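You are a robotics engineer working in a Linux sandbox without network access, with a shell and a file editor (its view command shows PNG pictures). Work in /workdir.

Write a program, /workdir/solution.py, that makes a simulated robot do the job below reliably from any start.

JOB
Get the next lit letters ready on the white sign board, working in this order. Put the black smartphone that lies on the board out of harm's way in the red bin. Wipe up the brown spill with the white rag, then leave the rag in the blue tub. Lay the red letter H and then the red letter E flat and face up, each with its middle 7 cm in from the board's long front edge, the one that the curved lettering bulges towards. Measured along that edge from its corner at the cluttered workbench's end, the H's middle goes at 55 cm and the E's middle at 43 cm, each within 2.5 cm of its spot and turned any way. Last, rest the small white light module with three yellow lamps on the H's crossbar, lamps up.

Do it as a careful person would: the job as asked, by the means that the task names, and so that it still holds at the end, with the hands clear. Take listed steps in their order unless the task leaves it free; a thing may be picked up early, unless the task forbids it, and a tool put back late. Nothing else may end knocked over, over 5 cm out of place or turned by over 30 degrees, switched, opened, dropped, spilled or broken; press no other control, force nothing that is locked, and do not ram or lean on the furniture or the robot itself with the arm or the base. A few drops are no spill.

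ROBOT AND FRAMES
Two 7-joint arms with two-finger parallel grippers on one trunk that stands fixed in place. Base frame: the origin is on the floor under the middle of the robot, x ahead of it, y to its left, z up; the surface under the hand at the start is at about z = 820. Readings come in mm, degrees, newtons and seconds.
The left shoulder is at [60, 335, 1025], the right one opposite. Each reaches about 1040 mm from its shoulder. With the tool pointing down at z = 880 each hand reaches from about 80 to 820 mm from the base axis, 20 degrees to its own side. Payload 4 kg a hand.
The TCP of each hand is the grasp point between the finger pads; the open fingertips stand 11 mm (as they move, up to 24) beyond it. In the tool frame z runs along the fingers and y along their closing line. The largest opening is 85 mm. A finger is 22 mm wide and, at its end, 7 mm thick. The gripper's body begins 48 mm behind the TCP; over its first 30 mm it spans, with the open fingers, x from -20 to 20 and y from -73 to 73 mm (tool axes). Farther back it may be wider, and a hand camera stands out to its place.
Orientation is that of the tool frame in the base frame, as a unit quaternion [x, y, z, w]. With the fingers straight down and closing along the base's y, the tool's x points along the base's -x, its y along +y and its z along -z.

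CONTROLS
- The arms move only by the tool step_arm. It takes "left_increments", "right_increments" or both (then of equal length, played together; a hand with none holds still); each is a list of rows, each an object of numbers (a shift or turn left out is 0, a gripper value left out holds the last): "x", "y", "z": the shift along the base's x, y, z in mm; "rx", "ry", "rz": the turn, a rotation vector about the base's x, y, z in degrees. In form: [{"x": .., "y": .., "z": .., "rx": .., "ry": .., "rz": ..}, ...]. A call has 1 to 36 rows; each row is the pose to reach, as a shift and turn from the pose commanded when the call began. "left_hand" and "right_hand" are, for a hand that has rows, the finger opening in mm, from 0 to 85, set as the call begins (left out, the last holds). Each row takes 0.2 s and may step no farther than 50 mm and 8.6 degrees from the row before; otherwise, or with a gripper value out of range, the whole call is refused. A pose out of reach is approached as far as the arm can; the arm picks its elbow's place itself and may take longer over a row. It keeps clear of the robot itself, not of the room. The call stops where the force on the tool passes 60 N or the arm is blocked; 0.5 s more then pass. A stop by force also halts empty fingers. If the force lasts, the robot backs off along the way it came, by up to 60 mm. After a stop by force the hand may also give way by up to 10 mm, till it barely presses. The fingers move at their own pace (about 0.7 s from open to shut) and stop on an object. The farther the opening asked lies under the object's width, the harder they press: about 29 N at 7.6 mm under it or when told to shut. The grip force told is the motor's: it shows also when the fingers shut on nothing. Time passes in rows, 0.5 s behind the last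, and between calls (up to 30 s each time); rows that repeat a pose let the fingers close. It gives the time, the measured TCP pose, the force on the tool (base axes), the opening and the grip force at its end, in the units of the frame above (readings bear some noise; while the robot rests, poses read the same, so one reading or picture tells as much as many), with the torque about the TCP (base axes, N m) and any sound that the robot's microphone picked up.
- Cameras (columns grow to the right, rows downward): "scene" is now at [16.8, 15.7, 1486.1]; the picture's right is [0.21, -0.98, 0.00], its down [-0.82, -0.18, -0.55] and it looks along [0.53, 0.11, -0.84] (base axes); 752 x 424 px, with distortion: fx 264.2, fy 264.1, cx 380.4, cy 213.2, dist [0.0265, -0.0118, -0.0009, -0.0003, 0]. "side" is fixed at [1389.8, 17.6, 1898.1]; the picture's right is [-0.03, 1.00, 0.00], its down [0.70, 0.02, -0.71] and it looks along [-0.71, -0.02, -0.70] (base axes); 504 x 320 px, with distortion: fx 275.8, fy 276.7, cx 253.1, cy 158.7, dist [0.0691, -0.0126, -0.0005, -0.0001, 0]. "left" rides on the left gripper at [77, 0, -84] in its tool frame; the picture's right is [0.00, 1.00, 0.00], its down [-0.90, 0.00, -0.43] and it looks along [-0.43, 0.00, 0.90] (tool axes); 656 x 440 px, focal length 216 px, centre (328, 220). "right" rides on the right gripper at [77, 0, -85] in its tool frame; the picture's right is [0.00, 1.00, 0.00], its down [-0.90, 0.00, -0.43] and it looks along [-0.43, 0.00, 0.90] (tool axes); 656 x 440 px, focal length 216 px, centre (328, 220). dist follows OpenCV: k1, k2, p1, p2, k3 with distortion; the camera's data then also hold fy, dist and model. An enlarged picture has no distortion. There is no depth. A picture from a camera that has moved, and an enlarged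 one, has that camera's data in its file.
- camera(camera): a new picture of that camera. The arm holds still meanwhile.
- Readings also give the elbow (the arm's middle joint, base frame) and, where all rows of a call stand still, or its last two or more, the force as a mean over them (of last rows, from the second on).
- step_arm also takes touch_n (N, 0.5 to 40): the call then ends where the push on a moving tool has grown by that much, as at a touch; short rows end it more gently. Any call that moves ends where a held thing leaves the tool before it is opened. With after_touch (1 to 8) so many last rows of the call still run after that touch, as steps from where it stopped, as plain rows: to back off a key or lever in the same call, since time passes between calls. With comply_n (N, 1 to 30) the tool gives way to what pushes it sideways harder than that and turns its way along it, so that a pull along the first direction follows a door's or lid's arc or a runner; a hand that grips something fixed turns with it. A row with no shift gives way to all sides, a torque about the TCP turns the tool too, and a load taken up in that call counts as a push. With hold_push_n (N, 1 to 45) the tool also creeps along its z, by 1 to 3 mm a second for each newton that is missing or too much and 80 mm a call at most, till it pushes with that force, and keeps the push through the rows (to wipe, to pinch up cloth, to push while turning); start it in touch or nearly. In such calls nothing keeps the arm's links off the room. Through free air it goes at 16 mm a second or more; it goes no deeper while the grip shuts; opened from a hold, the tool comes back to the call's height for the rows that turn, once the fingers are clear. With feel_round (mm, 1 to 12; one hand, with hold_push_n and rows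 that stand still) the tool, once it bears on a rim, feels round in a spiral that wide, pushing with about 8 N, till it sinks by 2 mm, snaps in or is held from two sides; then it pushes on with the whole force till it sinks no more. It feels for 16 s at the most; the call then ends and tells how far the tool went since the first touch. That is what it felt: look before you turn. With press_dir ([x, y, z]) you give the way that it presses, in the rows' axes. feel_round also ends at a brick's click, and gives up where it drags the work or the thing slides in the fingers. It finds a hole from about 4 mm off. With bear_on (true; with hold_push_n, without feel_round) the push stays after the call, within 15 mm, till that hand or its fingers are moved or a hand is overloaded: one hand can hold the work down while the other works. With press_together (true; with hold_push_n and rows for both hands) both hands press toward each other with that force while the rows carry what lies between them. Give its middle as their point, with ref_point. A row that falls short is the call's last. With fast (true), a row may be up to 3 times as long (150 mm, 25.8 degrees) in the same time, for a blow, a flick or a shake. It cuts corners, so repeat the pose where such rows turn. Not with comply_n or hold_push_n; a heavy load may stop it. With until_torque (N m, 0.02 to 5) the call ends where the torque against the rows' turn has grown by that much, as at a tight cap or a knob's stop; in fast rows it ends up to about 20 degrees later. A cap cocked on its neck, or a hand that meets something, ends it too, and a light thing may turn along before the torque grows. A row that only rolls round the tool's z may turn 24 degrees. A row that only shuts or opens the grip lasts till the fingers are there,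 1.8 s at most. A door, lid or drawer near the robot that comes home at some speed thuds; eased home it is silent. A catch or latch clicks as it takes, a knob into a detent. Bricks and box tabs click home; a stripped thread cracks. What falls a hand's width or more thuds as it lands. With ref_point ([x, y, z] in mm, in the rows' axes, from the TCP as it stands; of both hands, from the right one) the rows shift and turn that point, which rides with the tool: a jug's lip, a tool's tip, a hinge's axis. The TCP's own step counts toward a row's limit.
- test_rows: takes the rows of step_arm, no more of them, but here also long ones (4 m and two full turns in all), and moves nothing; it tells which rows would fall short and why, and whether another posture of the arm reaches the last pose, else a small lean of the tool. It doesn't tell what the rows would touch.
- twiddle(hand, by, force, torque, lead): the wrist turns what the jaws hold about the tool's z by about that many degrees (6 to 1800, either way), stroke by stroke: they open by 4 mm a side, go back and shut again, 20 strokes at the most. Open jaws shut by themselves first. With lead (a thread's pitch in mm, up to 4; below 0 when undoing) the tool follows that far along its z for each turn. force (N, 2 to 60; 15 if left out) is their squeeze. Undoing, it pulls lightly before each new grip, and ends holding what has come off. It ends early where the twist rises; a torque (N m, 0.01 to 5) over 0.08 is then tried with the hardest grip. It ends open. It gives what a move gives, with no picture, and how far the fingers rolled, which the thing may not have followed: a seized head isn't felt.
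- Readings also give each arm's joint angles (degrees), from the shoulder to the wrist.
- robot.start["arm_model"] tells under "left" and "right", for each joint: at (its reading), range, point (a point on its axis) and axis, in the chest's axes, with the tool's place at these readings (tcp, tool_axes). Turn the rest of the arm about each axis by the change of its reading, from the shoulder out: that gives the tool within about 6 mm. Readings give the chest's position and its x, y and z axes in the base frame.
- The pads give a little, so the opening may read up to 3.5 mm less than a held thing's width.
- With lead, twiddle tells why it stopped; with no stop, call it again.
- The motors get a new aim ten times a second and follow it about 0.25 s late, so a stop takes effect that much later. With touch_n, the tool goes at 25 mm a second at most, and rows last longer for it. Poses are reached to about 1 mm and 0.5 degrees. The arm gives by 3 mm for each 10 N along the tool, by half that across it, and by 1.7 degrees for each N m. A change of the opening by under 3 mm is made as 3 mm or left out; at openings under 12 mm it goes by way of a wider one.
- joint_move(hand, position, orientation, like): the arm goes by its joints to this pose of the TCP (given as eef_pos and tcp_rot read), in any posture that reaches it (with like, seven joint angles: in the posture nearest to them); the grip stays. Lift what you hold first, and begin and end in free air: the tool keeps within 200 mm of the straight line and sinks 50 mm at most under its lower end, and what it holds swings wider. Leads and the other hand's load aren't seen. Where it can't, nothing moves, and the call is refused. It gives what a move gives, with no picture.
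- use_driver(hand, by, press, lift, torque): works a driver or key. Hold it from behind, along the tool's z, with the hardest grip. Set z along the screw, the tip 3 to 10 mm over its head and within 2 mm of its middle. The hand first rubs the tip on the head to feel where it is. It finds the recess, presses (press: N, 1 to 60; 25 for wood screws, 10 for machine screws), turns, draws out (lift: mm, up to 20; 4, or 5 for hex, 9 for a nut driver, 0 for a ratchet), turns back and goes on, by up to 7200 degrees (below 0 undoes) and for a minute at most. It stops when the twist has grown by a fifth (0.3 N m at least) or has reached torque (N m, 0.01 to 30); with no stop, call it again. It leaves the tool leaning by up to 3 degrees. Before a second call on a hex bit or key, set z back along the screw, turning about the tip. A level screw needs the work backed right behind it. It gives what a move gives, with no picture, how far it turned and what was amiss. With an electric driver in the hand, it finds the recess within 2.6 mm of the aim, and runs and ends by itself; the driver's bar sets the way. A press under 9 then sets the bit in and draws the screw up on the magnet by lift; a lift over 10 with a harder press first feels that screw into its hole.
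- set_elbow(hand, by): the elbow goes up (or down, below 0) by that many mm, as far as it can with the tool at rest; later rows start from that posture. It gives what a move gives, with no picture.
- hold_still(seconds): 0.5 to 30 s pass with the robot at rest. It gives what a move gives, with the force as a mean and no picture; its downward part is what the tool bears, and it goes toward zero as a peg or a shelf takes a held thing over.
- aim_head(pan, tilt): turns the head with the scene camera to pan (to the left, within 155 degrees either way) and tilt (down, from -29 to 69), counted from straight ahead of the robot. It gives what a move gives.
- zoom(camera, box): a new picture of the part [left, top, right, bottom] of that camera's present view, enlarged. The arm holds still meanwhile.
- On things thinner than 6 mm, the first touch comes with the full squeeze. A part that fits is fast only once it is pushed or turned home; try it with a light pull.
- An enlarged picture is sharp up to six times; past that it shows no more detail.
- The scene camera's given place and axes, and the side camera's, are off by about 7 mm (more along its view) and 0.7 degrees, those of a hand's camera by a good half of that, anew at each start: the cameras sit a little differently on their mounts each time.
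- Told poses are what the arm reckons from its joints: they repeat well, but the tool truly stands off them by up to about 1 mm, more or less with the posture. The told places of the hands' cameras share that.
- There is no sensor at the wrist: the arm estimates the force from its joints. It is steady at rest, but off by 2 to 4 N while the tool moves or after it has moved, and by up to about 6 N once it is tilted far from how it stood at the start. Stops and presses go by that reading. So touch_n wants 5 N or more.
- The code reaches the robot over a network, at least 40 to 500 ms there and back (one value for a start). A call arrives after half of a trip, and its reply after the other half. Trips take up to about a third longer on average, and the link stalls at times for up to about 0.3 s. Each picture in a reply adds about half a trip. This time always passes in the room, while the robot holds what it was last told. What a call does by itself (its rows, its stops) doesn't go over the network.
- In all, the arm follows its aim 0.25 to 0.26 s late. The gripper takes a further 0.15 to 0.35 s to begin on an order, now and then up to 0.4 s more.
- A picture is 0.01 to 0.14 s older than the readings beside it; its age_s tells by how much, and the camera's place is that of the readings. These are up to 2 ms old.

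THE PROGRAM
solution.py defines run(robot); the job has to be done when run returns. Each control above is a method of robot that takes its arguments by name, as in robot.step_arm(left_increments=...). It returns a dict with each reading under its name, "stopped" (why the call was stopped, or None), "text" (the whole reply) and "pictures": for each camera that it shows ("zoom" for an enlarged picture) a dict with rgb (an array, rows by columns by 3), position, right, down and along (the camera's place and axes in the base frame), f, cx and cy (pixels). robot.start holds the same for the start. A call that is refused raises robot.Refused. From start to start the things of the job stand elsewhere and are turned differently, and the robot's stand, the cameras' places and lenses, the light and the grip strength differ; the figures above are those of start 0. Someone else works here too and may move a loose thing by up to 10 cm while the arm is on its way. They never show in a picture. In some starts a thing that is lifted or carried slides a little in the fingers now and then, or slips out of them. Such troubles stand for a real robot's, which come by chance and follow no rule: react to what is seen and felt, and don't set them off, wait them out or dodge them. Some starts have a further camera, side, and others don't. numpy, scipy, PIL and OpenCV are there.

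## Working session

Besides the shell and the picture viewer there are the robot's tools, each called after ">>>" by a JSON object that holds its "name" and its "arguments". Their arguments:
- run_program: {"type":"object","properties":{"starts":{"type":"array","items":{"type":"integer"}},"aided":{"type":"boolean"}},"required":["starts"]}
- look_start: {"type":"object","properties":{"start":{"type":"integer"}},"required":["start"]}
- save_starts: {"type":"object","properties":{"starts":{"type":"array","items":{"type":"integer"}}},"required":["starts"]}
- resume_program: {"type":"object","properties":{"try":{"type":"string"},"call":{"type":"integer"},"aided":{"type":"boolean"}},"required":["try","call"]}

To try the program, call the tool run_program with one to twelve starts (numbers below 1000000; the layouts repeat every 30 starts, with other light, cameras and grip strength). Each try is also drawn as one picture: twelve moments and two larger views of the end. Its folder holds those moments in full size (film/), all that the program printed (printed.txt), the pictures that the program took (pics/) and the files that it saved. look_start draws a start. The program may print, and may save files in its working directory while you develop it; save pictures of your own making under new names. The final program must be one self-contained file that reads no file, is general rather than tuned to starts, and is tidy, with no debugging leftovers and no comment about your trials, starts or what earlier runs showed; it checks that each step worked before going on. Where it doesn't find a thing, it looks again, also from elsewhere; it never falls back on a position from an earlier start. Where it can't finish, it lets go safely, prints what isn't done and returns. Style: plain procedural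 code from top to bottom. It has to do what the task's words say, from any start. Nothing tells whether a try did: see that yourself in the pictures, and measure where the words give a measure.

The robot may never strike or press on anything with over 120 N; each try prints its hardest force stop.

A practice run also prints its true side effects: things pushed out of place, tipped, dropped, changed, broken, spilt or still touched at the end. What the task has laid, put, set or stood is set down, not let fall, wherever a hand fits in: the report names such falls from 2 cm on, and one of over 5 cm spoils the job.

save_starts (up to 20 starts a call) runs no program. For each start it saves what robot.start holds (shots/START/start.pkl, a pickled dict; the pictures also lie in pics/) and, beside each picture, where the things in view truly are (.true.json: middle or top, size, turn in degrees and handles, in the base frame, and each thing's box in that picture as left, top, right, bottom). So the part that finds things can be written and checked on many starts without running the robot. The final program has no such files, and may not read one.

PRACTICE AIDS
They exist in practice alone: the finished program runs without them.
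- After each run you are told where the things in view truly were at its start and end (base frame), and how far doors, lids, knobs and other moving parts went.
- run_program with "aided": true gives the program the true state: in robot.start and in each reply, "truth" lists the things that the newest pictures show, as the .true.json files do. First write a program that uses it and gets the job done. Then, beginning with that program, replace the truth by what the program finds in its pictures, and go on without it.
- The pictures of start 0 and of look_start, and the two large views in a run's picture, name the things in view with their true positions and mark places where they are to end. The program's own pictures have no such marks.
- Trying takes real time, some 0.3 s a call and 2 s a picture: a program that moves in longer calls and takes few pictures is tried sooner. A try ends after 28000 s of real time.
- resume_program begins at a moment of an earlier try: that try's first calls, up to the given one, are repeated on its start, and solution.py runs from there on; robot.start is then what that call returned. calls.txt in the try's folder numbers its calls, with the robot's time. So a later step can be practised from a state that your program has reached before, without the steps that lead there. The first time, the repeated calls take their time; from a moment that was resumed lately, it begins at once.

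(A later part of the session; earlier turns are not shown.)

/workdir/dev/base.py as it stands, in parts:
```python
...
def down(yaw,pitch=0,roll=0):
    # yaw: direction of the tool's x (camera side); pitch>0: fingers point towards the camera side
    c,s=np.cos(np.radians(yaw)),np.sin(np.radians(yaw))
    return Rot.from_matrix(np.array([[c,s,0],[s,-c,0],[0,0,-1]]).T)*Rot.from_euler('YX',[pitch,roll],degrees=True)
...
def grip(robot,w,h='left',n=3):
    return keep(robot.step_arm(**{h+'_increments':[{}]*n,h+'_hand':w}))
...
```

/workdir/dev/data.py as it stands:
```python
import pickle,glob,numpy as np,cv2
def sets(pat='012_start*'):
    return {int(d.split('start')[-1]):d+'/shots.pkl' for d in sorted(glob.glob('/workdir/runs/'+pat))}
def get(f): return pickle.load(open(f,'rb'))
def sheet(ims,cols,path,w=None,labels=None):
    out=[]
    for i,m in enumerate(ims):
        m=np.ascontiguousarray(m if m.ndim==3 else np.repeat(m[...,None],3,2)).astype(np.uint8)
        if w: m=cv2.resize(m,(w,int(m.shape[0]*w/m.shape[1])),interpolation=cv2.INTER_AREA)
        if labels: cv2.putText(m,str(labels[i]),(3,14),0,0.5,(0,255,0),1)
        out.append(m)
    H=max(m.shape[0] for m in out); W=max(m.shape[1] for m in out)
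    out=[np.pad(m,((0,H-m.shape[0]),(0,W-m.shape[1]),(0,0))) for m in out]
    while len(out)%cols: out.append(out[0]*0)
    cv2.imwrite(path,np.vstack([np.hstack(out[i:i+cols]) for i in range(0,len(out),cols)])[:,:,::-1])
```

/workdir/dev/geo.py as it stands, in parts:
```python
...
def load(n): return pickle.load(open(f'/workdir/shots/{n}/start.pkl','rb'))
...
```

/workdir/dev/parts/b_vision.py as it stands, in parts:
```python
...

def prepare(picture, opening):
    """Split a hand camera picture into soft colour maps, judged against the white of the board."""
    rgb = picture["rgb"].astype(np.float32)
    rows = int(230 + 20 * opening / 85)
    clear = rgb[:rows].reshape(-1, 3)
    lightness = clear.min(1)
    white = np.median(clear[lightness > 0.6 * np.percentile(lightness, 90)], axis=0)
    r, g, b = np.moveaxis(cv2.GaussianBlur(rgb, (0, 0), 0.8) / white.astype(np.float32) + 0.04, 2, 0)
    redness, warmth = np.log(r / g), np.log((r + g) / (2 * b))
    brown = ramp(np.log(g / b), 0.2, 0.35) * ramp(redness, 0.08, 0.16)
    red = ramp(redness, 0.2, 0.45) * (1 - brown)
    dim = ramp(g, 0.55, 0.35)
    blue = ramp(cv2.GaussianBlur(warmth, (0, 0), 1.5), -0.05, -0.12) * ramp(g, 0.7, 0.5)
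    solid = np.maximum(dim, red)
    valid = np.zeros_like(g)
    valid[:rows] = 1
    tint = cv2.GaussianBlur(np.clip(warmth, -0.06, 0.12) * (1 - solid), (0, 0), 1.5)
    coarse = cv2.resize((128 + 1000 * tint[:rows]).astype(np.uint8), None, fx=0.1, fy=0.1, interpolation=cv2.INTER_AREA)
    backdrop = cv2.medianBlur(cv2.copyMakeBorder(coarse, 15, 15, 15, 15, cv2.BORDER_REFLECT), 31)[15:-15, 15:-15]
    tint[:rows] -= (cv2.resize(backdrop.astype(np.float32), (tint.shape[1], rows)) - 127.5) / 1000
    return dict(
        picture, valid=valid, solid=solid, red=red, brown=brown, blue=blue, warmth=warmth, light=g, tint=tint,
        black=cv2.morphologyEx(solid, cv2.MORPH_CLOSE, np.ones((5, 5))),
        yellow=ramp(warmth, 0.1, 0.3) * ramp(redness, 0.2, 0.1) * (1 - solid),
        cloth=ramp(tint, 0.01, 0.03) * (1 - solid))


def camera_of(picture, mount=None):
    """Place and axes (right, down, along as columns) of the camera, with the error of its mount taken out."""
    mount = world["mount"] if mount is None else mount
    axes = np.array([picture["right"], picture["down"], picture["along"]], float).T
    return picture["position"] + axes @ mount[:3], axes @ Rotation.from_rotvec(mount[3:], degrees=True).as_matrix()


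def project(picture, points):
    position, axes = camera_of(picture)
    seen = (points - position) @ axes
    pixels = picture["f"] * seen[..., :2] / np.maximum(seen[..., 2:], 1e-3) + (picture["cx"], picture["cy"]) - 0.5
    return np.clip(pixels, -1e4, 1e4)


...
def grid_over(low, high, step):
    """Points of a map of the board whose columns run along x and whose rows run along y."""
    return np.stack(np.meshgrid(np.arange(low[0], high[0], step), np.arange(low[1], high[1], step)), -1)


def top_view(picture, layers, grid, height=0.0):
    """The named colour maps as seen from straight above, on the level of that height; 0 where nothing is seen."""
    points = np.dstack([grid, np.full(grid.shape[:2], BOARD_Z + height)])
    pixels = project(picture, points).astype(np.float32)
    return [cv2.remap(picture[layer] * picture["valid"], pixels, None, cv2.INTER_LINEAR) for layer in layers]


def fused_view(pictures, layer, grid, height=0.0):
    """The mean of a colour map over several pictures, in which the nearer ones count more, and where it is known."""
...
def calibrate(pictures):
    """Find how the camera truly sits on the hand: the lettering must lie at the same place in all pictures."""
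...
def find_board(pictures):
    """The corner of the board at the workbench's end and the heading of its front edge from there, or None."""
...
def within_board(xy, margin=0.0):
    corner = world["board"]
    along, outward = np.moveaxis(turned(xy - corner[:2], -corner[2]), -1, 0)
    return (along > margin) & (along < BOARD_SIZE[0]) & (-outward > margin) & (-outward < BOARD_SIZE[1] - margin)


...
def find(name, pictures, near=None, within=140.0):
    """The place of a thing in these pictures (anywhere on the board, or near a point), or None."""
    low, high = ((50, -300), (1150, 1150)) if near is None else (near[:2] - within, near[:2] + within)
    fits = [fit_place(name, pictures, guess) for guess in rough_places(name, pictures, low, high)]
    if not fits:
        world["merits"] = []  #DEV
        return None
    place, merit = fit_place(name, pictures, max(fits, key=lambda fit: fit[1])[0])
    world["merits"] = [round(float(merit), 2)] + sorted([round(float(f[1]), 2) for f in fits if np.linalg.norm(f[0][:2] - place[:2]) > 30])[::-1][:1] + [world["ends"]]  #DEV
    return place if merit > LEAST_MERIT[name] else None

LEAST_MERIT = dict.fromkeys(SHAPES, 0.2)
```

```bash
cd /workdir/dev; cat > lay.py <<'EOF'
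import json,glob,numpy as np
TN={'phone':('black smartphone',90,180),'tub':('blue plastic tub',0,1),'bin':('parts bin',-90,360),'H':('red letter h',90,180),'E':('red letter e',90,360),'module':('light module',0,180),'rag':('white rag',0,1)}
def truth(n):
    th={}
    for f in sorted(glob.glob('/workdir/shots/%d/pics/*.true.json'%n)):
        d=json.load(open(f))
        for t in (d if isinstance(d,list) else d.get('things',d)): th[t['name']]=t
    return th
def places(th):
    return {k:np.array([*th[v[0]]['centre'][:2],th[v[0]].get('yaw',0)+v[1]],float) for k,v in TN.items() if v[0] in th}
if __name__=='__main__':
    S=np.array([60,335.])
    for k in TN:
        r=[(round(float(np.linalg.norm(places(truth(n))[k][:2]-S))),n) for n in range(30) if k in places(truth(n))]
        print(k,len(r),sorted(r)[:3],sorted(r)[-3:])
EOF
python3 lay.py; ls ../runs/010_start0 ../runs/010_start0/pics | head -40; tail -5 ../runs/010_start0/calls.txt; grep -h "left the tool" -r ../runs/*/printed.txt | head -3; grep -h "as much as" -r ../runs/*/printed.txt | head -2
```

```text
phone 30 [(430, 17), (553, 16), (561, 20)] [(663, 22), (668, 28), (674, 19)]
tub 30 [(568, 11), (583, 20), (584, 10)] [(667, 28), (668, 2), (721, 15)]
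bin 30 [(542, 14), (567, 12), (588, 24)] [(911, 15), (916, 10), (958, 22)]
H 30 [(190, 17), (277, 5), (286, 24)] [(466, 12), (472, 13), (549, 4)]
E 30 [(176, 24), (179, 9), (183, 1)] [(286, 13), (297, 4), (373, 12)]
module 30 [(174, 29), (185, 10), (188, 5)] [(457, 16), (499, 2), (534, 12)]
rag 30 [(404, 20), (418, 11), (447, 4)] [(503, 22), (503, 28), (549, 15)]
../runs/010_start0:
calls.txt
film
film.png
pics
printed.txt
solution.py

../runs/010_start0/pics:
039_left.json
039_left.png
048_left.json
048_left.png
051_left.json
051_left.png
060_left.json
060_left.png
069_left.json
069_left.png
072_left.json
072_left.png
50 152.2 s step_arm
51 153.7 s step_arm
52 154.1 s camera
53 185.2 s hold_still
54 185.5 s camera
MOVE [ 611.  424. 1000.] stopped in row 5 (left hand): the held thing left the tool; the commanded pose is now the measured one
MOVE [ 500  300 1000] stopped in row 6 (left hand): the held thing left the tool; the commanded pose is now the measured one
stopped in row 15 (left hand): the force on the tool changed by as much as was asked; the commanded pose now lies on the row's line, as far along as the tool got
stopped in row 13 (left hand): the force on the tool changed by as much as was asked; the commanded pose now lies on the row's line, as far along as the tool got
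```

```bash
cd /workdir/dev; cp -r parts parts_old
cat > parts/a_head.py <<'EOF'
"""Tidy the sign board and lay out the letters H and E and the light module, with the left arm and its camera.

Lengths are in mm and angles in degrees, in the base frame.
A place is (x, y, yaw) on the board. A pose of the tool is (x, y, z, yaw, pitch, roll): yaw is the heading of the
camera's side of the hand, and with pitch and roll 0 the fingers point straight down.
A step that goes wrong raises RuntimeError; the hand is then freed and the step is tried anew.
"""
from collections import namedtuple

import cv2
import numpy as np
from scipy.optimize import least_squares
from scipy.spatial import cKDTree
from scipy.spatial.transform import Rotation

BOARD_Z = 820.0
BOARD_SIZE = (1300.0, 780.0)
SPOTS = {"H": (550.0, 70.0), "E": (430.0, 70.0)}

SHOULDER = np.array([60.0, 335.0, 1025.0])
WRIST_TO_TCP = 309.5
WRIST_REACH = (250.0, 729.0)
RIGHT_HAND_ASIDE = (400, -560, 1200)
SURVEY = [(400, 560, 1090, 90, 5, 0), (540, 520, 1180, 20, 35, 0), (520, 350, 1120, 0, 10, 0),
          (380, 200, 990, 90, 0, 0), (310, 250, 1000, 0, 0, 0), (380, 300, 1060, -90, 0, 0),
          (330, -60, 1150, -100, 30, 0)]

# Each thing is a set of upright blocks: middle x, y, half length, half width, corner radius, bottom, top.
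# Its x axis runs along its long side. "marks" are the blocks that bear its colour, if not all do; "foot" scales the
# outline at the board; "turns" is the period of the outline; "least" is the merit from which it counts as seen;
# "hover" gives the heights from which it is looked at as the hand comes down on it.
SHAPES = {
    "phone": dict(colour="black", turns=180, foot=1.0, least=0.65, hover=(130, 80), blocks=[(0, 0, 77, 37, 11, 1, 9)]),
    "tub": dict(colour="blue", turns=10, foot=0.8, least=0.5, blocks=[(0, 0, 69, 69, 69, 0, 47)]),
    "bin": dict(colour="red", turns=360, spin=45, foot=0.955, least=0.6, hover=(90, 50), blocks=[
        (0, 0, 115, 74, 3, 0, 4), (113, 0, 2, 74, 0, 0, 68), (-113, 0, 2, 74, 0, 0, 125), (-105, 0, 6, 70, 0, 100, 110),
        (0, 72, 115, 2, 0, 0, 125), (0, -72, 115, 2, 0, 0, 125), (113, 69, 2, 5, 0, 0, 125),
        (113, -69, 2, 5, 0, 0, 125)]),
    "H": dict(colour="red", turns=180, foot=1.0, least=0.65, hover=(85, 45), blocks=[
        (0, 25, 50, 10, 0, 0, 10), (0, -25, 50, 10, 0, 0, 10), (0, 0, 10, 35, 0, 0, 10)]),
    "E": dict(colour="red", turns=360, foot=1.0, least=0.72, hover=(85, 45), blocks=[
        (0, 22, 50, 10.5, 0, 0, 10), (40, 0, 10, 32.5, 0, 0, 10), (-40, 0, 10, 32.5, 0, 0, 10),
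        (0, 4.5, 10, 28, 0, 0, 10)]),
    "module": dict(colour="yellow", turns=180, foot=1.0, least=0.33, hover=(70, 35), blocks=[(0, 0, 22, 7.5, 0, 0, 5)],
                   marks=[(x, 0, 4, 4, 4, 5, 6) for x in (-13, 0, 13)]),
    "rag": dict(colour="cloth", turns=10, foot=1.0, least=0.45, hover=(125, 85), blocks=[(0, 0, 50, 50, 50, 0, 25)],
                marks=[(0, 0, 52, 52, 52, 5, 12)]),
}

# Where the fingertips take a thing, in its own axes: the tool's yaw and pitch there, the width between the fingers,
# how far they open beforehand, and how much less sure this hold is than the best one.
Grip = namedtuple("Grip", "x y z yaw width opening drawback pitch", defaults=(0, 0))
GRIPS = {
    "phone": [Grip(-3, 0, 0, 0, 74, 85)],
    "bin": [Grip(x, y, 103, 0, 4, 30, abs(x) / 40) for x in (-70, -35, 0, 35, 70) for y in (-72, 72)],
    "H": [Grip(0, 0, 0, 0, 70, 85), Grip(0, 0, 0, 90, 20, 44, 3)]
    + [Grip(x, y, 0, 0, 20, 36, 6) for x in (-28, 28) for y in (-25, 25)],
    "E": [Grip(0, 4.5, 0, 0, 56, 76), Grip(0, -8, 0, 90, 20, 33, 3), Grip(40, -10, 0, 90, 20, 33, 6),
          Grip(-40, -10, 0, 90, 20, 33, 6)],
    "module": [Grip(0, 0, 0, 0, 15, 36), Grip(0, 0, 0, 90, 44, 62, 4)],
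    "rag": [Grip(0, 0, 0, yaw, 7, 60) for yaw in range(0, 180, 30)],
}

world = {}


# ---------------------------------------------------------------- geometry

def unit(angle):
    return np.array([np.cos(np.radians(angle)), np.sin(np.radians(angle))])


def heading(vector):
    return np.degrees(np.arctan2(vector[1], vector[0]))


def wrap(angle, period=360):
    return (angle + period / 2) % period - period / 2


def turned(xy, angle):
    c, s = unit(angle)
    return np.asarray(xy, float) @ np.array([[c, s], [-s, c]])


def apart(a, b):
    return np.hypot(a[0] - b[0], a[1] - b[1])


def ramp(value, low, high):
    return np.clip((value - low) / (high - low), 0, 1)


def height_of(name):
    return max(block[6] for block in SHAPES[name]["blocks"])


def hull_points(name, block):
    """Points round the bottom and the top of one block of a thing, in the thing's own axes."""
    x, y, half_x, half_y, radius, bottom, top = block
    angles = np.radians(np.arange(7.5, 360, 15) if radius > 3 else np.arange(45, 360, 90))
    out = np.stack([np.cos(angles), np.sin(angles)], 1)
    ring = (x, y) + np.sign(out) * (half_x - radius, half_y - radius) + radius * out
    scales = np.interp([bottom, top], [0, height_of(name)], [SHAPES[name]["foot"], 1])
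    return np.vstack([np.c_[ring * s, np.full(len(ring), BOARD_Z + z)] for s, z in zip(scales, (bottom, top))])


def placed(points, place):
    return np.c_[turned(points[:, :2], place[2]) + place[:2], points[:, 2:]]


def top_points(name, place):
    """Points all over the upper faces of a thing that stands at that place."""
    points = []
    for x, y, half_x, half_y, radius, _, top in SHAPES[name]["blocks"]:
        lines = [np.linspace(-half, half, int(half / 3) + 2) for half in (half_x, half_y)]
        face = np.stack(np.meshgrid(*lines), -1).reshape(-1, 2)
        beyond = np.maximum(np.abs(face) - (half_x - radius, half_y - radius), 0)
        face = face[np.linalg.norm(beyond, axis=1) <= radius + 1]
        points.append(np.c_[face + (x, y), np.full(len(face), BOARD_Z + top)])
    return placed(np.vstack(points), place)


def room_from(points, others):
    """How far each point lies from the nearest of the others, as seen from above."""
    return cKDTree(others[:, :2]).query(np.asarray(points)[..., :2])[0]


def bearing(xy):
    return heading(xy[:2] - SHOULDER[:2])


def attitude(pose):
    return Rotation.from_euler("ZYX", [pose[3], -pose[4], 180 + pose[5]], degrees=True)


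def pose_of(position, rotation):
    yaw, pitch, roll = rotation.as_euler("ZYX", degrees=True)
    return np.array([*position, yaw, -pitch, wrap(roll - 180)])


def raised(pose, by):
    return pose + (0, 0, by, 0, 0, 0)


def leaning(pose, pivot=0.0):
    """The pose, tilted about a point that far behind the TCP by just as much as the arm needs, and that angle."""
    angles = np.array(sorted(np.arange(-20, 50, 0.5), key=abs))
    tilts = Rotation.from_rotvec(np.outer(angles, [*unit(bearing(pose) - 90), 0]), degrees=True)
    fingers = attitude(pose).apply([0, 0, 1])
    positions = pose[:3] + pivot * (tilts.apply(fingers) - fingers)
    stretch = np.linalg.norm(positions - WRIST_TO_TCP * tilts.apply(fingers) - SHOULDER, axis=1)
    for i in np.nonzero((stretch > WRIST_REACH[0]) & (stretch < WRIST_REACH[1]))[0]:
        return pose_of(positions[i], tilts[i] * attitude(pose)), abs(angles[i])
    return pose, np.inf


# ---------------------------------------------------------------- the hand

def tool_pose():
    return pose_of(world["now"]["left_eef_pos"], Rotation.from_quat(world["now"]["left_tcp_rot"]))


def tip(opening):
    """How far the fingertips stand beyond the TCP."""
    return np.interp(opening, (0, 15, 30, 50, 60, 74, 85), (24, 24.4, 23.8, 21.2, 19, 15.2, 11))


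def grip_pose(place, grip, level=0.0):
    """The pose at which the fingers hold a thing that lies at that place, that high above the board."""
    z = BOARD_Z + level + grip.z + 11 * abs(unit(grip.pitch)[1])
    pose = np.array([*(place[:2] + turned((grip.x, grip.y), place[2])), z, place[2] + grip.yaw, grip.pitch, 0])
    pose[:3] -= attitude(pose).apply([0, 0, tip(grip.width)])
    return pose


def hand_boxes(opening):
    """Boxes (low and high corner, in the tool's axes) round the fingers, their links, knuckles, camera and wrist."""
    half, end, wide = opening / 2, tip(opening), 63 + opening / 8.5
    return np.array([[(-11, half, -40), (11, half + 7, end)], [(-11, -half - 7, -40), (11, -half, end)],
                     [(-14, half, -40), (14, half + 26, end - 34)], [(-14, -half - 26, -40), (14, -half, end - 34)],
                     [(-20, -wide, -90), (20, wide, -35)], [(35, -22, -150), (106, 22, -75)],
                     [(-65, -45, -310), (45, 45, -100)]])


def load_box(name, grip):
    """A box in the tool's axes round a thing that is held with that grip."""
    if name == "rag":
        return np.array([[(-55, -55, 5), (55, 55, 65)]])
    pose = grip_pose(np.zeros(3), grip)
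    points = np.vstack([hull_points(name, block) for block in SHAPES[name]["blocks"]])
    points = attitude(pose).inv().apply(points - pose[:3])
    return np.array([[points.min(0), points.max(0)]])


def present_boxes():
    hand = hand_boxes(world["now"]["left_opening"])
    return np.vstack([load_box(*world["held"]), hand]) if world["held"] else hand


def obstacles(*but):
    """Points on the tops of the clutter and of all things but the named ones."""
    return np.vstack([world["clutter"]] + [top_points(name, at) for name, at in world["at"].items() if name not in but])


def gap(pose, boxes, points):
    """The least distance between boxes that ride on the tool and the points."""
    points = points[np.abs(points[:, :2] - pose[:2]).max(1) < 200]
    local = attitude(pose).inv().apply(points - pose[:3]) if len(points) else points
    outside = np.maximum(boxes[:, :1] - local, local - boxes[:, 1:])
    return np.linalg.norm(np.maximum(outside, 0), axis=2).min(initial=50)

EOF
python3 - <<'EOF'
s=open('parts/b_vision.py').read()
a=s.index('def prepare'); b=s.index('def camera_of')
s=s[:a]+'''def unhidden(picture, pose, boxes):
    """The part of a hand camera picture that the boxes, which ride on the tool, do not hide."""
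    valid = np.ones(picture["rgb"].shape[:2], np.uint8)
    for box in boxes:
        corners = attitude(pose).apply(np.stack(np.meshgrid(*box.T), -1).reshape(-1, 3)) + pose[:3]
        cv2.fillConvexPoly(valid, cv2.convexHull(project(picture, corners).astype(np.int32)), 0)
    valid[320:] = 0
    return cv2.erode(valid, np.ones((15, 15))).astype(np.float32)


def prepare(picture, valid):
    """Split a hand camera picture into soft colour maps, judged against the white of the board."""
    rgb = picture["rgb"].astype(np.float32)
    clear = rgb[valid > 0]
    lightness = clear.min(1)
    white = np.median(clear[lightness > 0.6 * np.percentile(lightness, 90)], axis=0)
    r, g, b = np.moveaxis(cv2.GaussianBlur(rgb, (0, 0), 0.8) / white.astype(np.float32) + 0.04, 2, 0)
    redness, warmth = np.log(r / g), np.log((r + g) / (2 * b))
    brown = ramp(np.log(g / b), 0.2, 0.35) * ramp(redness, 0.08, 0.16)
    red = ramp(redness, 0.2, 0.45) * (1 - brown)
    blue = ramp(cv2.GaussianBlur(warmth, (0, 0), 1.5), -0.05, -0.12) * ramp(g, 0.7, 0.5)
    solid = np.maximum(ramp(g, 0.55, 0.35), red)
    tint = cv2.GaussianBlur(np.clip(warmth, -0.06, 0.12) * (1 - solid) * valid, (0, 0), 1.5)
    coarse = cv2.resize((128 + 1000 * tint[:250]).astype(np.uint8), None, fx=0.1, fy=0.1, interpolation=cv2.INTER_AREA)
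    backdrop = cv2.medianBlur(cv2.copyMakeBorder(coarse, 15, 34, 15, 15, cv2.BORDER_REFLECT), 31)[15:-15, 15:-15]
    tint -= (cv2.resize(backdrop.astype(np.float32), tint.shape[::-1]) - 127.5) / 1000
    return dict(
        picture, valid=valid, solid=solid, red=red, brown=brown, blue=blue, warmth=warmth, light=g, tint=tint,
        black=cv2.morphologyEx(solid, cv2.MORPH_CLOSE, np.ones((5, 5))),
        yellow=ramp(warmth, 0.1, 0.3) * ramp(redness, 0.2, 0.1) * (1 - solid),
        cloth=ramp(tint, 0.01, 0.03) * (1 - solid))


'''+s[b:]
s=s.replace('''    return place if merit > LEAST_MERIT[name] else None

LEAST_MERIT = dict.fromkeys(SHAPES, 0.2)
''','''    return place if merit > SHAPES[name]["least"] else None
''')
open('parts/b_vision.py','w').write(s)
EOF
cat > tv.py <<'EOF'
import sys,time
from data import *
from lay import TN
exec(open('/workdir/dev/parts/a_head.py').read()+open('/workdir/dev/parts/b_vision.py').read())
def err(name,pl,th):
    if pl is None: return 'NONE'
    t=th[TN[name][0]]; d=pl[:2]-t['centre'][:2]
    return '%5.1f %5.1f %5.1f'%(d[0],d[1],wrap(pl[2]-t.get('yaw',0)-TN[name][1],TN[name][2]))
def prep(p):
    world.setdefault('mount',np.zeros(6))
    boxes=p['boxes'] if 'boxes' in p else hand_boxes(p['opening'])
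    return prepare(p,unhidden(p,p['pose'],boxes[:-2]))
if __name__=='__main__':
  S=sets(); names=sys.argv[1].split(',')
  for n in S:
    world['mount']=np.zeros(6)
    P=[prep(p) for p in get(S[n])]
    th={t['name']:t for p in P[:6] for t in p['truth']}
    t=time.time(); ok=calibrate(P[:6]); t1=time.time()-t
    b=world['board']=find_board(P[:6])
    if 'board' in names: print(n,ok,np.round(world['mount'],2),'%.1fs'%t1,'board',np.round(b-[*th['sign board']['top'][:2],0],1))
    for name in names:
        if name=='board': continue
        t=time.time(); pl=find(name,P[:6]); t1=time.time()-t; m=world['merits']
        q=[p for p in P if p['tag']==TN[name][0]][0]; th2={**th,**{t['name']:t for t in q['truth']}}
        t=time.time(); pl2=find(name,[q],near=np.array(th[TN[name][0]]['centre'],float)); t2=time.time()-t
        print(n,name,err(name,pl,th),m[:2],'| hover',err(name,pl2,th2),world['merits'][:2])
EOF
cat > t3.py <<'EOF'
from tv import *
S=sets(); P=get(S[244]); ims=[]
for p in [P[1],P[7],P[8],P[12]]:
    q=prep(p); im=p['rgb'].copy(); e=cv2.morphologyEx(q['valid'],cv2.MORPH_GRADIENT,np.ones((3,3)))>0; im[e]=(0,255,0); ims.append(im)
sheet(ims,2,'m1.png')
EOF
python3 t3.py
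```

```text
(no output)
```

View /workdir/dev/m1.png

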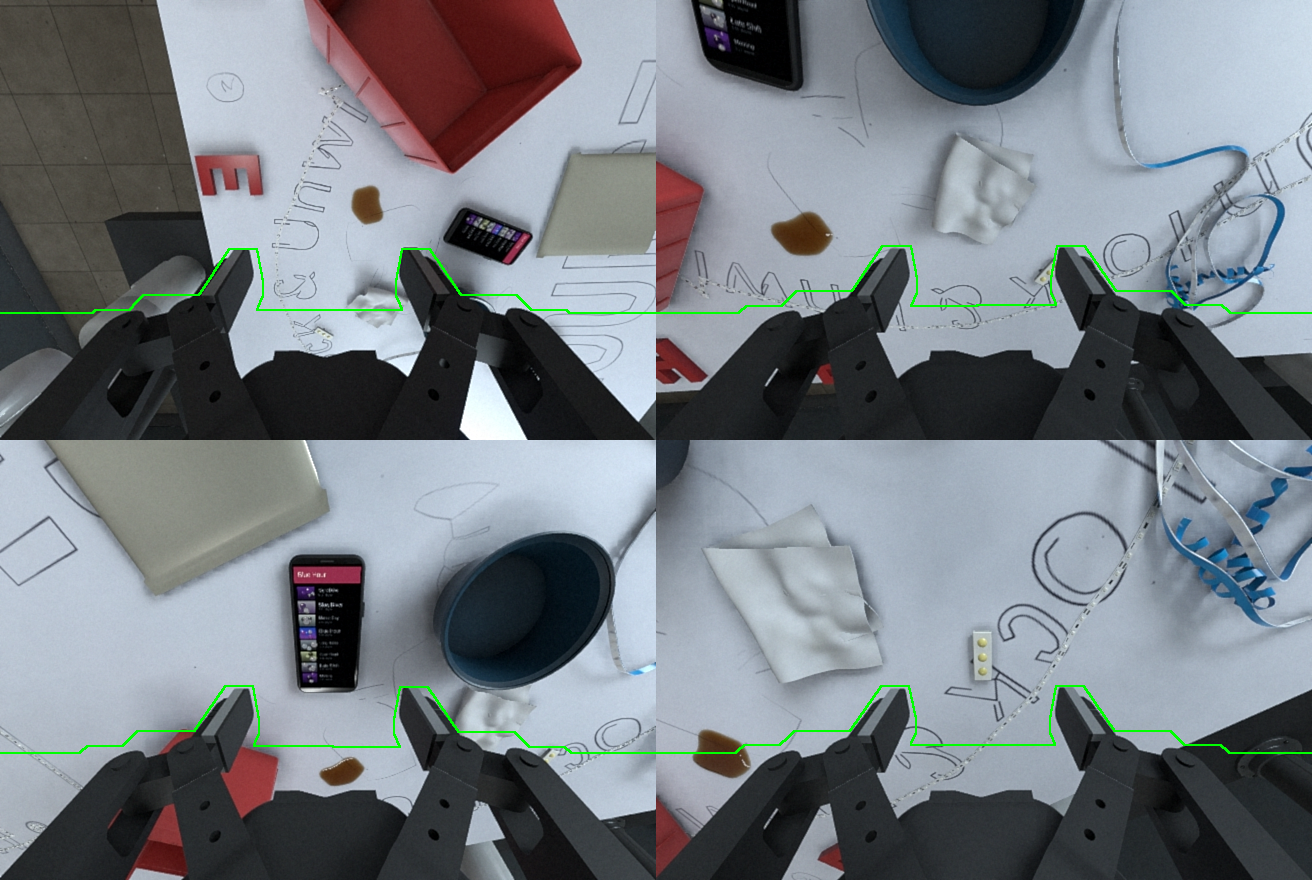

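```bash
cd /workdir/dev; time python3 tv.py board,bin,phone,tub,H,E,module,rag > tv.out; for k in board bin phone tub "H " "E " module rag; do grep "$k" tv.out | cut -c1-110 | head -12; done
```

```text
240 True [-0.24 -0.38 -1.58  0.57  0.35 -0.18] 1.2s board [-411.8 -614.4   89.9]
242 True [-3.62  1.63 -3.52  0.1  -0.14  0.17] 1.0s board [-413.3 -611.6   90. ]
244 True [ 1.06  6.47 -4.44  0.12  0.05  0.52] 1.1s board [-413.9 -610.6   90. ]
247 True [-1.18 -0.53  7.98  0.25  0.07  0.19] 1.1s board [-410.8 -610.1   90.1]
250 True [ 0.94  0.78 -3.09 -0.41  0.2   0.06] 1.0s board [-412.4 -609.7   90. ]
252 True [ 1.75  7.68 -2.58  0.38 -0.17  0.57] 1.0s board [-411.  -612.5   90. ]
255 True [-3.93 -4.46 -8.8  -0.27 -0.08  0.16] 1.1s board [-413.  -609.2   90. ]
256 True [-3.87  3.6   6.47 -0.02 -0.01  0.28] 1.1s board [-412.2 -609.9   90.1]
257 True [ 1.63 -1.89 -0.26 -0.1  -0.11  0.14] 1.2s board [-410.5 -613.3   90. ]
260 True [ 0.41  0.23 -9.14  0.28 -0.14 -0.17] 1.1s board [-412.1 -611.2   90. ]
262 True [-1.25 -2.36  2.94  0.23 -0.29 -0.26] 1.1s board [-413.2 -610.4   90. ]
269 True [ 3.51 -3.56  1.62 -0.14  0.37 -0.22] 1.1s board [-411.4 -609.5   90.1]
240 bin   1.6  -1.2  -0.3 [0.98, [0.909, 0.862]] | hover   1.7  -1.1  -0.6 [0.99, [0.945, 0.89]]
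242 bin   2.7   3.9   0.6 [0.97, 0.0] | hover   0.3   1.3   0.3 [0.99, [0.942, 0.89]]
244 bin  -2.7   0.0   0.5 [0.95, [0.788, 0.694]] | hover  -2.7  -0.4   0.5 [0.98, [0.933, 0.881]]
247 bin   1.3   2.8   0.6 [0.97, [0.866, 0.715]] | hover   0.6   1.6   0.5 [0.98, [0.93, 0.866]]
250 bin  -2.3  -3.2  -1.6 [0.93, [0.851, 0.743]] | hover  -1.7  -2.4  -0.6 [0.99, [0.83, 0.762]]
252 bin   0.2   1.5   0.3 [0.97, [0.801, 0.752]] | hover  -0.7  -0.9   0.3 [0.98, [0.951, 0.908]]
255 bin  -3.2   1.8  -0.4 [0.95, [0.871, 0.67]] | hover  -0.6   0.6   0.1 [0.98, [0.89, 0.839]]
256 bin  -2.0   0.8   0.1 [0.97, [0.818, 0.755]] | hover  -1.2   1.5   0.1 [0.98, [0.92, 0.848]]
257 bin   1.1  -1.7   0.1 [0.95, 0.0] | hover   0.0  -2.0   0.2 [0.98, [0.931, 0.858]]
260 bin  -0.5  -2.4   0.4 [0.97, 0.0] | hover  -0.2  -2.4   0.1 [0.98, [0.932, 0.853]]
262 bin  -2.3   1.4  -0.8 [0.98, [0.888, 0.725]] | hover   0.5   1.5  -0.6 [0.98, 0.0]
269 bin  -0.2   3.8  -0.2 [0.97, 0.0] | hover  -0.0   2.2   0.1 [0.98, [0.938, 0.885]]
240 phone   2.2  -0.6  -0.7 [0.84, 0.45] | hover   3.2  -1.2  -1.0 [0.85, [0.677]]
242 phone   1.0   0.3  -1.5 [0.88, 0.41] | hover   1.9  -0.4  -1.2 [0.87, 0.43]
244 phone  -3.1   0.7   0.4 [0.88, 0.47] | hover  -0.8  -0.1   0.5 [0.85, 0.42]
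247 phone  -0.2   1.2  -0.1 [0.86, 0.43] | hover   2.4   0.5   0.1 [0.86, 0.07]
250 phone  -1.8  -1.6  -0.2 [0.88, 0.37] | hover   0.6  -0.4  -0.5 [0.87, [0.72]]
252 phone  -0.3  -0.0   0.5 [0.89, 0.41] | hover  -1.0  -0.8   0.2 [0.88, 0.35]
255 phone  -2.4   1.4  -0.6 [0.87, 0.38] | hover   1.0  -0.2   0.0 [0.85, [0.683]]
256 phone  -1.3   1.8  -0.1 [0.87, 0.45] | hover   0.2   2.0   0.0 [0.87, 0.6]
257 phone   1.5  -1.4   0.3 [0.82, 0.47] | hover   1.8  -1.7   0.3 [0.84, [0.666]]
260 phone  -0.3  -1.9   0.3 [0.88, 0.37] | hover   1.0  -1.4  -0.3 [0.9, 0.58]
262 phone  -2.8   0.2   0.8 [0.89, 0.44] | hover  -0.2   0.9   1.1 [0.88, [0.746]]
269 phone  -0.6   2.1  -0.6 [0.89, 0.43] | hover   1.0   1.7  -0.2 [0.88, [0.744]]
240 tub   2.2  -1.5   0.0 [0.96, 0.25] | hover   1.4  -0.6   0.0 [0.98, [0.949]]
242 tub   0.6   0.4   0.0 [0.97, 0.04] | hover   0.7   0.3   0.0 [0.97, [0.928]]
244 tub  -2.9   0.3   0.0 [0.96, [0.904]] | hover  -1.8   0.8   0.0 [0.96, [0.928]]
247 tub   0.0   2.2   0.0 [0.94, 0.19] | hover   0.8   1.4   0.0 [0.98, [0.945]]
250 tub  -1.8  -1.1   0.0 [0.97, 0.14] | hover  -1.2  -1.6   0.0 [0.97, [0.937]]
252 tub  -0.6   0.8   0.0 [0.98, 0.16] | hover  -1.2  -0.0   0.0 [0.97, [0.938]]
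255 tub  -2.0   2.8   0.0 [0.94, [0.86]] | hover  -0.0   1.0   0.0 [0.97, [0.926]]
256 tub  -2.0   2.4   0.0 [0.94, 0.16] | hover  -1.1   2.4   0.0 [0.97, [0.933]]
257 tub   1.3  -0.8   0.0 [0.91, 0.14] | hover   0.5  -1.9   0.0 [0.98, [0.944]]
260 tub  -0.8  -1.8   0.0 [0.98, [0.934]] | hover   0.3  -1.2   0.0 [0.93, [0.9]]
262 tub  -2.8   0.8   0.0 [0.96, [0.917]] | hover  -1.0   0.5   0.0 [0.97, [0.925]]
269 tub  -0.6   1.2   0.0 [0.97, 0.17] | hover  -0.6   1.6   0.0 [0.98, [0.948]]
240 H   2.3  -0.4   0.6 [0.85, 0.49] | hover   0.7  -0.8   0.3 [0.83, 0.57]
242 H   1.0   2.7  -0.3 [0.85, 0.51] | hover   0.0   1.0   0.0 [0.9, 0.36]
244 H  -1.1   0.1   0.0 [0.91, 0.49] | hover  -2.1   0.3  -0.3 [0.79, 0.32]
247 H   1.0   0.9   0.6 [0.79, 0.44] | hover   1.0   1.3   0.3 [0.85, 0.35]
250 H  -0.1  -1.6  -0.3 [0.82, 0.51] | hover   0.5  -1.5   0.3 [0.82, 0.33]
252 H   0.0  -0.1   0.3 [0.87, 0.51] | hover  -2.3   0.3   0.3 [0.81, 0.57]
255 H  -0.3   0.6  -0.3 [0.91, 0.51] | hover   0.2   0.5   0.3 [0.89, 0.36]
256 H  -0.8   1.5   0.6 [0.82, 0.45] | hover  -1.3   1.3   0.3 [0.83, 0.36]
257 H   1.0  -2.1   0.3 [0.82, 0.51] | hover   1.0  -1.5   0.3 [0.89, 0.42]
260 H   0.8  -1.4  -0.6 [0.77, 0.51] | hover   0.3  -1.2   0.0 [0.82, 0.37]
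262 H  -1.0   0.3   0.3 [0.82, 0.52] | hover  -0.8   0.5   0.3 [0.86, 0.36]
269 H  -0.2   1.8   0.3 [0.84, 0.48] | hover  -0.5   1.3   0.0 [0.9, 0.37]
240 E   1.8   0.3   0.0 [0.88, 0.45] | hover   0.7   0.3   0.0 [0.88, 0.51]
242 E  -0.1   2.3   0.0 [0.9, 0.57] | hover  -0.5   1.8  -0.3 [0.89, 0.3]
244 E  -1.3   0.8   0.0 [0.87, 0.56] | hover  -2.1   0.3  -0.6 [0.86, 0.44]
247 E  -0.7   0.2   1.2 [0.88, 0.44] | hover  -0.1   0.5   0.6 [0.91, 0.24]
250 E  -0.8  -0.9   0.3 [0.9, 0.5] | hover  -0.3  -1.3  -0.3 [0.87, 0.29]
252 E  -0.8  -0.4   0.9 [0.84, 0.6] | hover  -3.1  -0.3   0.6 [0.89, 0.55]
255 E  -0.6   1.7   0.0 [0.9, 0.61] | hover  -0.8   2.1   0.0 [0.92, 0.48]
256 E  -1.7   0.9  -0.3 [0.82, 0.49] | hover  -1.6   1.0   0.0 [0.91, 0.34]
257 E   0.9  -1.4  -0.6 [0.91, 0.49] | hover   0.2  -0.7  -0.3 [0.92, 0.66]
260 E   0.6  -0.4  -0.3 [0.9, 0.46] | hover  -0.3  -1.0  -0.6 [0.87, 0.64]
262 E  -2.5   1.1   0.6 [0.91, 0.47] | hover  -2.3   1.3   0.3 [0.92, 0.24]
269 E  -1.5   1.1   0.6 [0.84, 0.58] | hover  -1.3   0.5   0.3 [0.92, 0.55]
240 module   2.1  -1.0  -0.5 [0.36, 0.07] | hover   0.1  -1.2   0.1 [0.78, [0.562]]
242 module   0.9   0.1   0.0 [0.38, 0.18] | hover  -0.5   0.6   0.0 [0.8, [0.618]]
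244 module  -1.8   0.4   0.5 [0.54, 0.07] | hover  -1.8   0.5   0.5 [0.81, [0.629]]
247 module   0.8   0.7   0.8 [0.48, 0.19] | hover   1.2   0.6   0.1 [0.79, [0.557]]
250 module  -0.0  -1.4   0.6 [0.56, 0.1] | hover  -3.0   4.1   0.1 [0.85, [0.675]]
252 module   0.0   0.3  -0.1 [0.5, 0.12] | hover  -2.0  -0.5  -0.1 [0.79, [0.56]]
255 module  -0.1   0.8  -0.2 [0.63, 0.22] | hover  -0.5   0.6  -0.2 [0.83, [0.665]]
256 module  -1.3   1.3  -0.1 [0.38, 0.02] | hover  -1.0   1.5   0.5 [0.8, [0.59]]
257 module   1.4  -2.3   0.9 [0.5, 0.18] | hover   1.2  -2.6   0.2 [0.8, [0.599]]
260 module   0.6  -1.5  -0.5 [0.49, 0.14] | hover   0.3  -1.5  -0.5 [0.83, [0.702]]
262 module  -1.5   0.1  -0.5 [0.49, 0.18] | hover  -0.7   0.2  -0.5 [0.82, [0.61]]
269 module  -0.4   1.2  -0.4 [0.63, 0.08] | hover  -0.1   1.4  -0.4 [0.82, [0.637]]
240 rag   0.5  -0.7   0.0 [0.72, 0.09] | hover   2.0  -0.1   0.0 [0.69, [0.746]]
242 rag  -0.6   2.7   0.0 [0.59, 0.09] | hover   3.0   2.8   0.0 [0.6, [0.647]]
244 rag  -4.2   1.4   0.0 [0.7, 0.34] | hover  -1.0   1.2   0.0 [0.61, [0.53]]
247 rag  -0.8   2.7   0.0 [0.75, 0.08] | hover   2.0   1.7   0.0 [0.7, [0.797]]
250 rag  -2.9   0.8   0.0 [0.66, 0.06] | hover   0.4  -0.6   0.0 [0.58, [0.501]]
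252 rag  -0.5   1.4   0.0 [0.71, 0.06] | hover   0.6   0.4   0.0 [0.69, [0.76]]
255 rag  -2.4   6.0   0.0 [0.63, 0.12] | hover   0.1   4.7   0.0 [0.66, [0.803]]
256 rag  -2.4   2.7   0.0 [0.73, 0.03] | hover  -0.4   2.5   0.0 [0.7, [0.765]]
257 rag  -0.2   1.2   0.0 [0.76, 0.22] | hover   1.5  -1.2   0.0 [0.69, [0.782]]
260 rag  -1.6   2.2   0.0 [0.64, 0.06] | hover   1.7   2.0   0.0 [0.61, [0.696]]
262 rag  -3.2   1.9   0.0 [0.71, 0.11] | hover   0.4   2.0   0.0 [0.62, [0.59]]
269 rag  -1.9   2.7   0.0 [0.7, 0.41] | hover   1.2   2.3   0.0 [0.62, [0.581]]
real	1m30.940s
user	1m30.865s
sys	0m1.134s
```

```bash
cd /workdir/dev; python3 - <<'EOF'
s=open('parts/a_head.py').read()
s=s.replace('''          (380, 200, 990, 90, 0, 0), (310, 250, 1000, 0, 0, 0), (380, 300, 1060, -90, 0, 0),
          (330, -60, 1150, -100, 30, 0)]''','''          (330, 320, 1000, 0, 0, 0), (380, 300, 1060, -90, 0, 0), (330, -60, 1150, -100, 30, 0)]''')
s=s.replace('least=0.33','least=0.27')
open('parts/a_head.py','w').write(s)
EOF
cat >> parts/b_vision.py <<'EOF'


def find_spill(pictures):
    """Points all over the largest brown patch on the board, or None."""
    grid = grid_over((100, -300), (1000, 1000), 2.0)
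    brown = (fused_view(pictures, "brown", grid)[0] > 0.5) & within_board(grid, 10)
    brown = cv2.morphologyEx(brown.astype(np.uint8), cv2.MORPH_OPEN, np.ones((3, 3)))
    _, labels, stats, _ = cv2.connectedComponentsWithStats(brown)
    if len(stats) < 2 or stats[1:, cv2.CC_STAT_AREA].max() < 50:
        return None
    return grid[labels == 1 + np.argmax(stats[1:, cv2.CC_STAT_AREA])]


def find_clutter(pictures):
    """Points over whatever else lies on the board: there no picture shows its plain white."""
    grid = grid_over((100, -300), (1150, 1150), 4.0)
    plain, known = np.zeros(grid.shape[:2], bool), np.zeros(grid.shape[:2], bool)
    for picture in pictures:
        bare = (np.abs(cv2.GaussianBlur(picture["warmth"], (0, 0), 1.5)) < 0.06) & (picture["solid"] < 0.5)
        bare, valid = top_view(dict(picture, bare=bare.astype(np.float32)), ("bare", "valid"), grid)
        eye = camera_of(picture)[0]
        near = (valid > 0.99) & (np.linalg.norm(grid - eye[:2], axis=2) < 1.6 * (eye[2] - BOARD_Z))
        plain, known = plain | near & (bare > 0.5), known | near
    covered = cv2.morphologyEx((known & ~plain).astype(np.uint8), cv2.MORPH_OPEN, np.ones((3, 3)))
    points = grid[(covered > 0) & within_board(grid, 10)]
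    things = np.vstack([world["spill"]] + [top_points(name, at)[:, :2] for name, at in world["at"].items()])
    points = points[room_from(points, things) > 15]
    return np.c_[points, np.full(len(points), BOARD_Z + 15)]
EOF
cat > t3.py <<'EOF'
from tv import *
S=sets(); ims=[]; out={}
for n in S:
    world['mount']=np.zeros(6)
    P=[prep(p) for p in get(S[n])][:6]
    calibrate(P); world['board']=find_board(P)
    world['at']={k:find(k,P) for k in SHAPES}
    sp=world['spill']=find_spill(P); cl=find_clutter(P)
    print(n,None if sp is None else (len(sp)*4,sp.mean(0).round(),np.ptp(sp,axis=0)),len(cl))
    g=grid_over((100,-300),(1150,1150),3.0)
    im=np.dstack([fused_view([dict(p,c=p['rgb'][...,i].astype(np.float32)) for p in P],'c',g)[0] for i in range(3)]).astype(np.uint8).copy()
    for pts,c in ((cl,(0,255,0)),(sp,(255,0,255))):
        ij=((pts[:,:2]-(100,-300))/3).astype(int); im[ij[:,1],ij[:,0]]=c
    ims.append(im[::-1]); out[n]=dict(at=world['at'],spill=sp,clutter=cl,board=world['board'])
pickle.dump(out,open('maps.pkl','wb'))
sheet(ims,4,'m1.png',labels=list(S))
EOF
python3 t3.py
```

```text
240 (2572, array([473., 469.]), array([54., 64.])) 3303
242 (2632, array([522., 522.]), array([52., 64.])) 2847
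244 (2496, array([470., 517.]), array([48., 62.])) 3240
247 (2508, array([472., 367.]), array([50., 62.])) 2446
250 (2780, array([470., 468.]), array([56., 66.])) 2626
252 (2812, array([471., 520.]), array([54., 66.])) 3251
255 (2824, array([520., 320.]), array([56., 66.])) 2647
256 (2472, array([470., 368.]), array([50., 62.])) 3790
257 (2452, array([423., 314.]), array([48., 62.])) 2620
260 (2852, array([421., 468.]), array([58., 66.])) 3667
262 (2840, array([519., 470.]), array([58., 66.])) 2806
269 (2848, array([470., 521.]), array([56., 64.])) 3058
```

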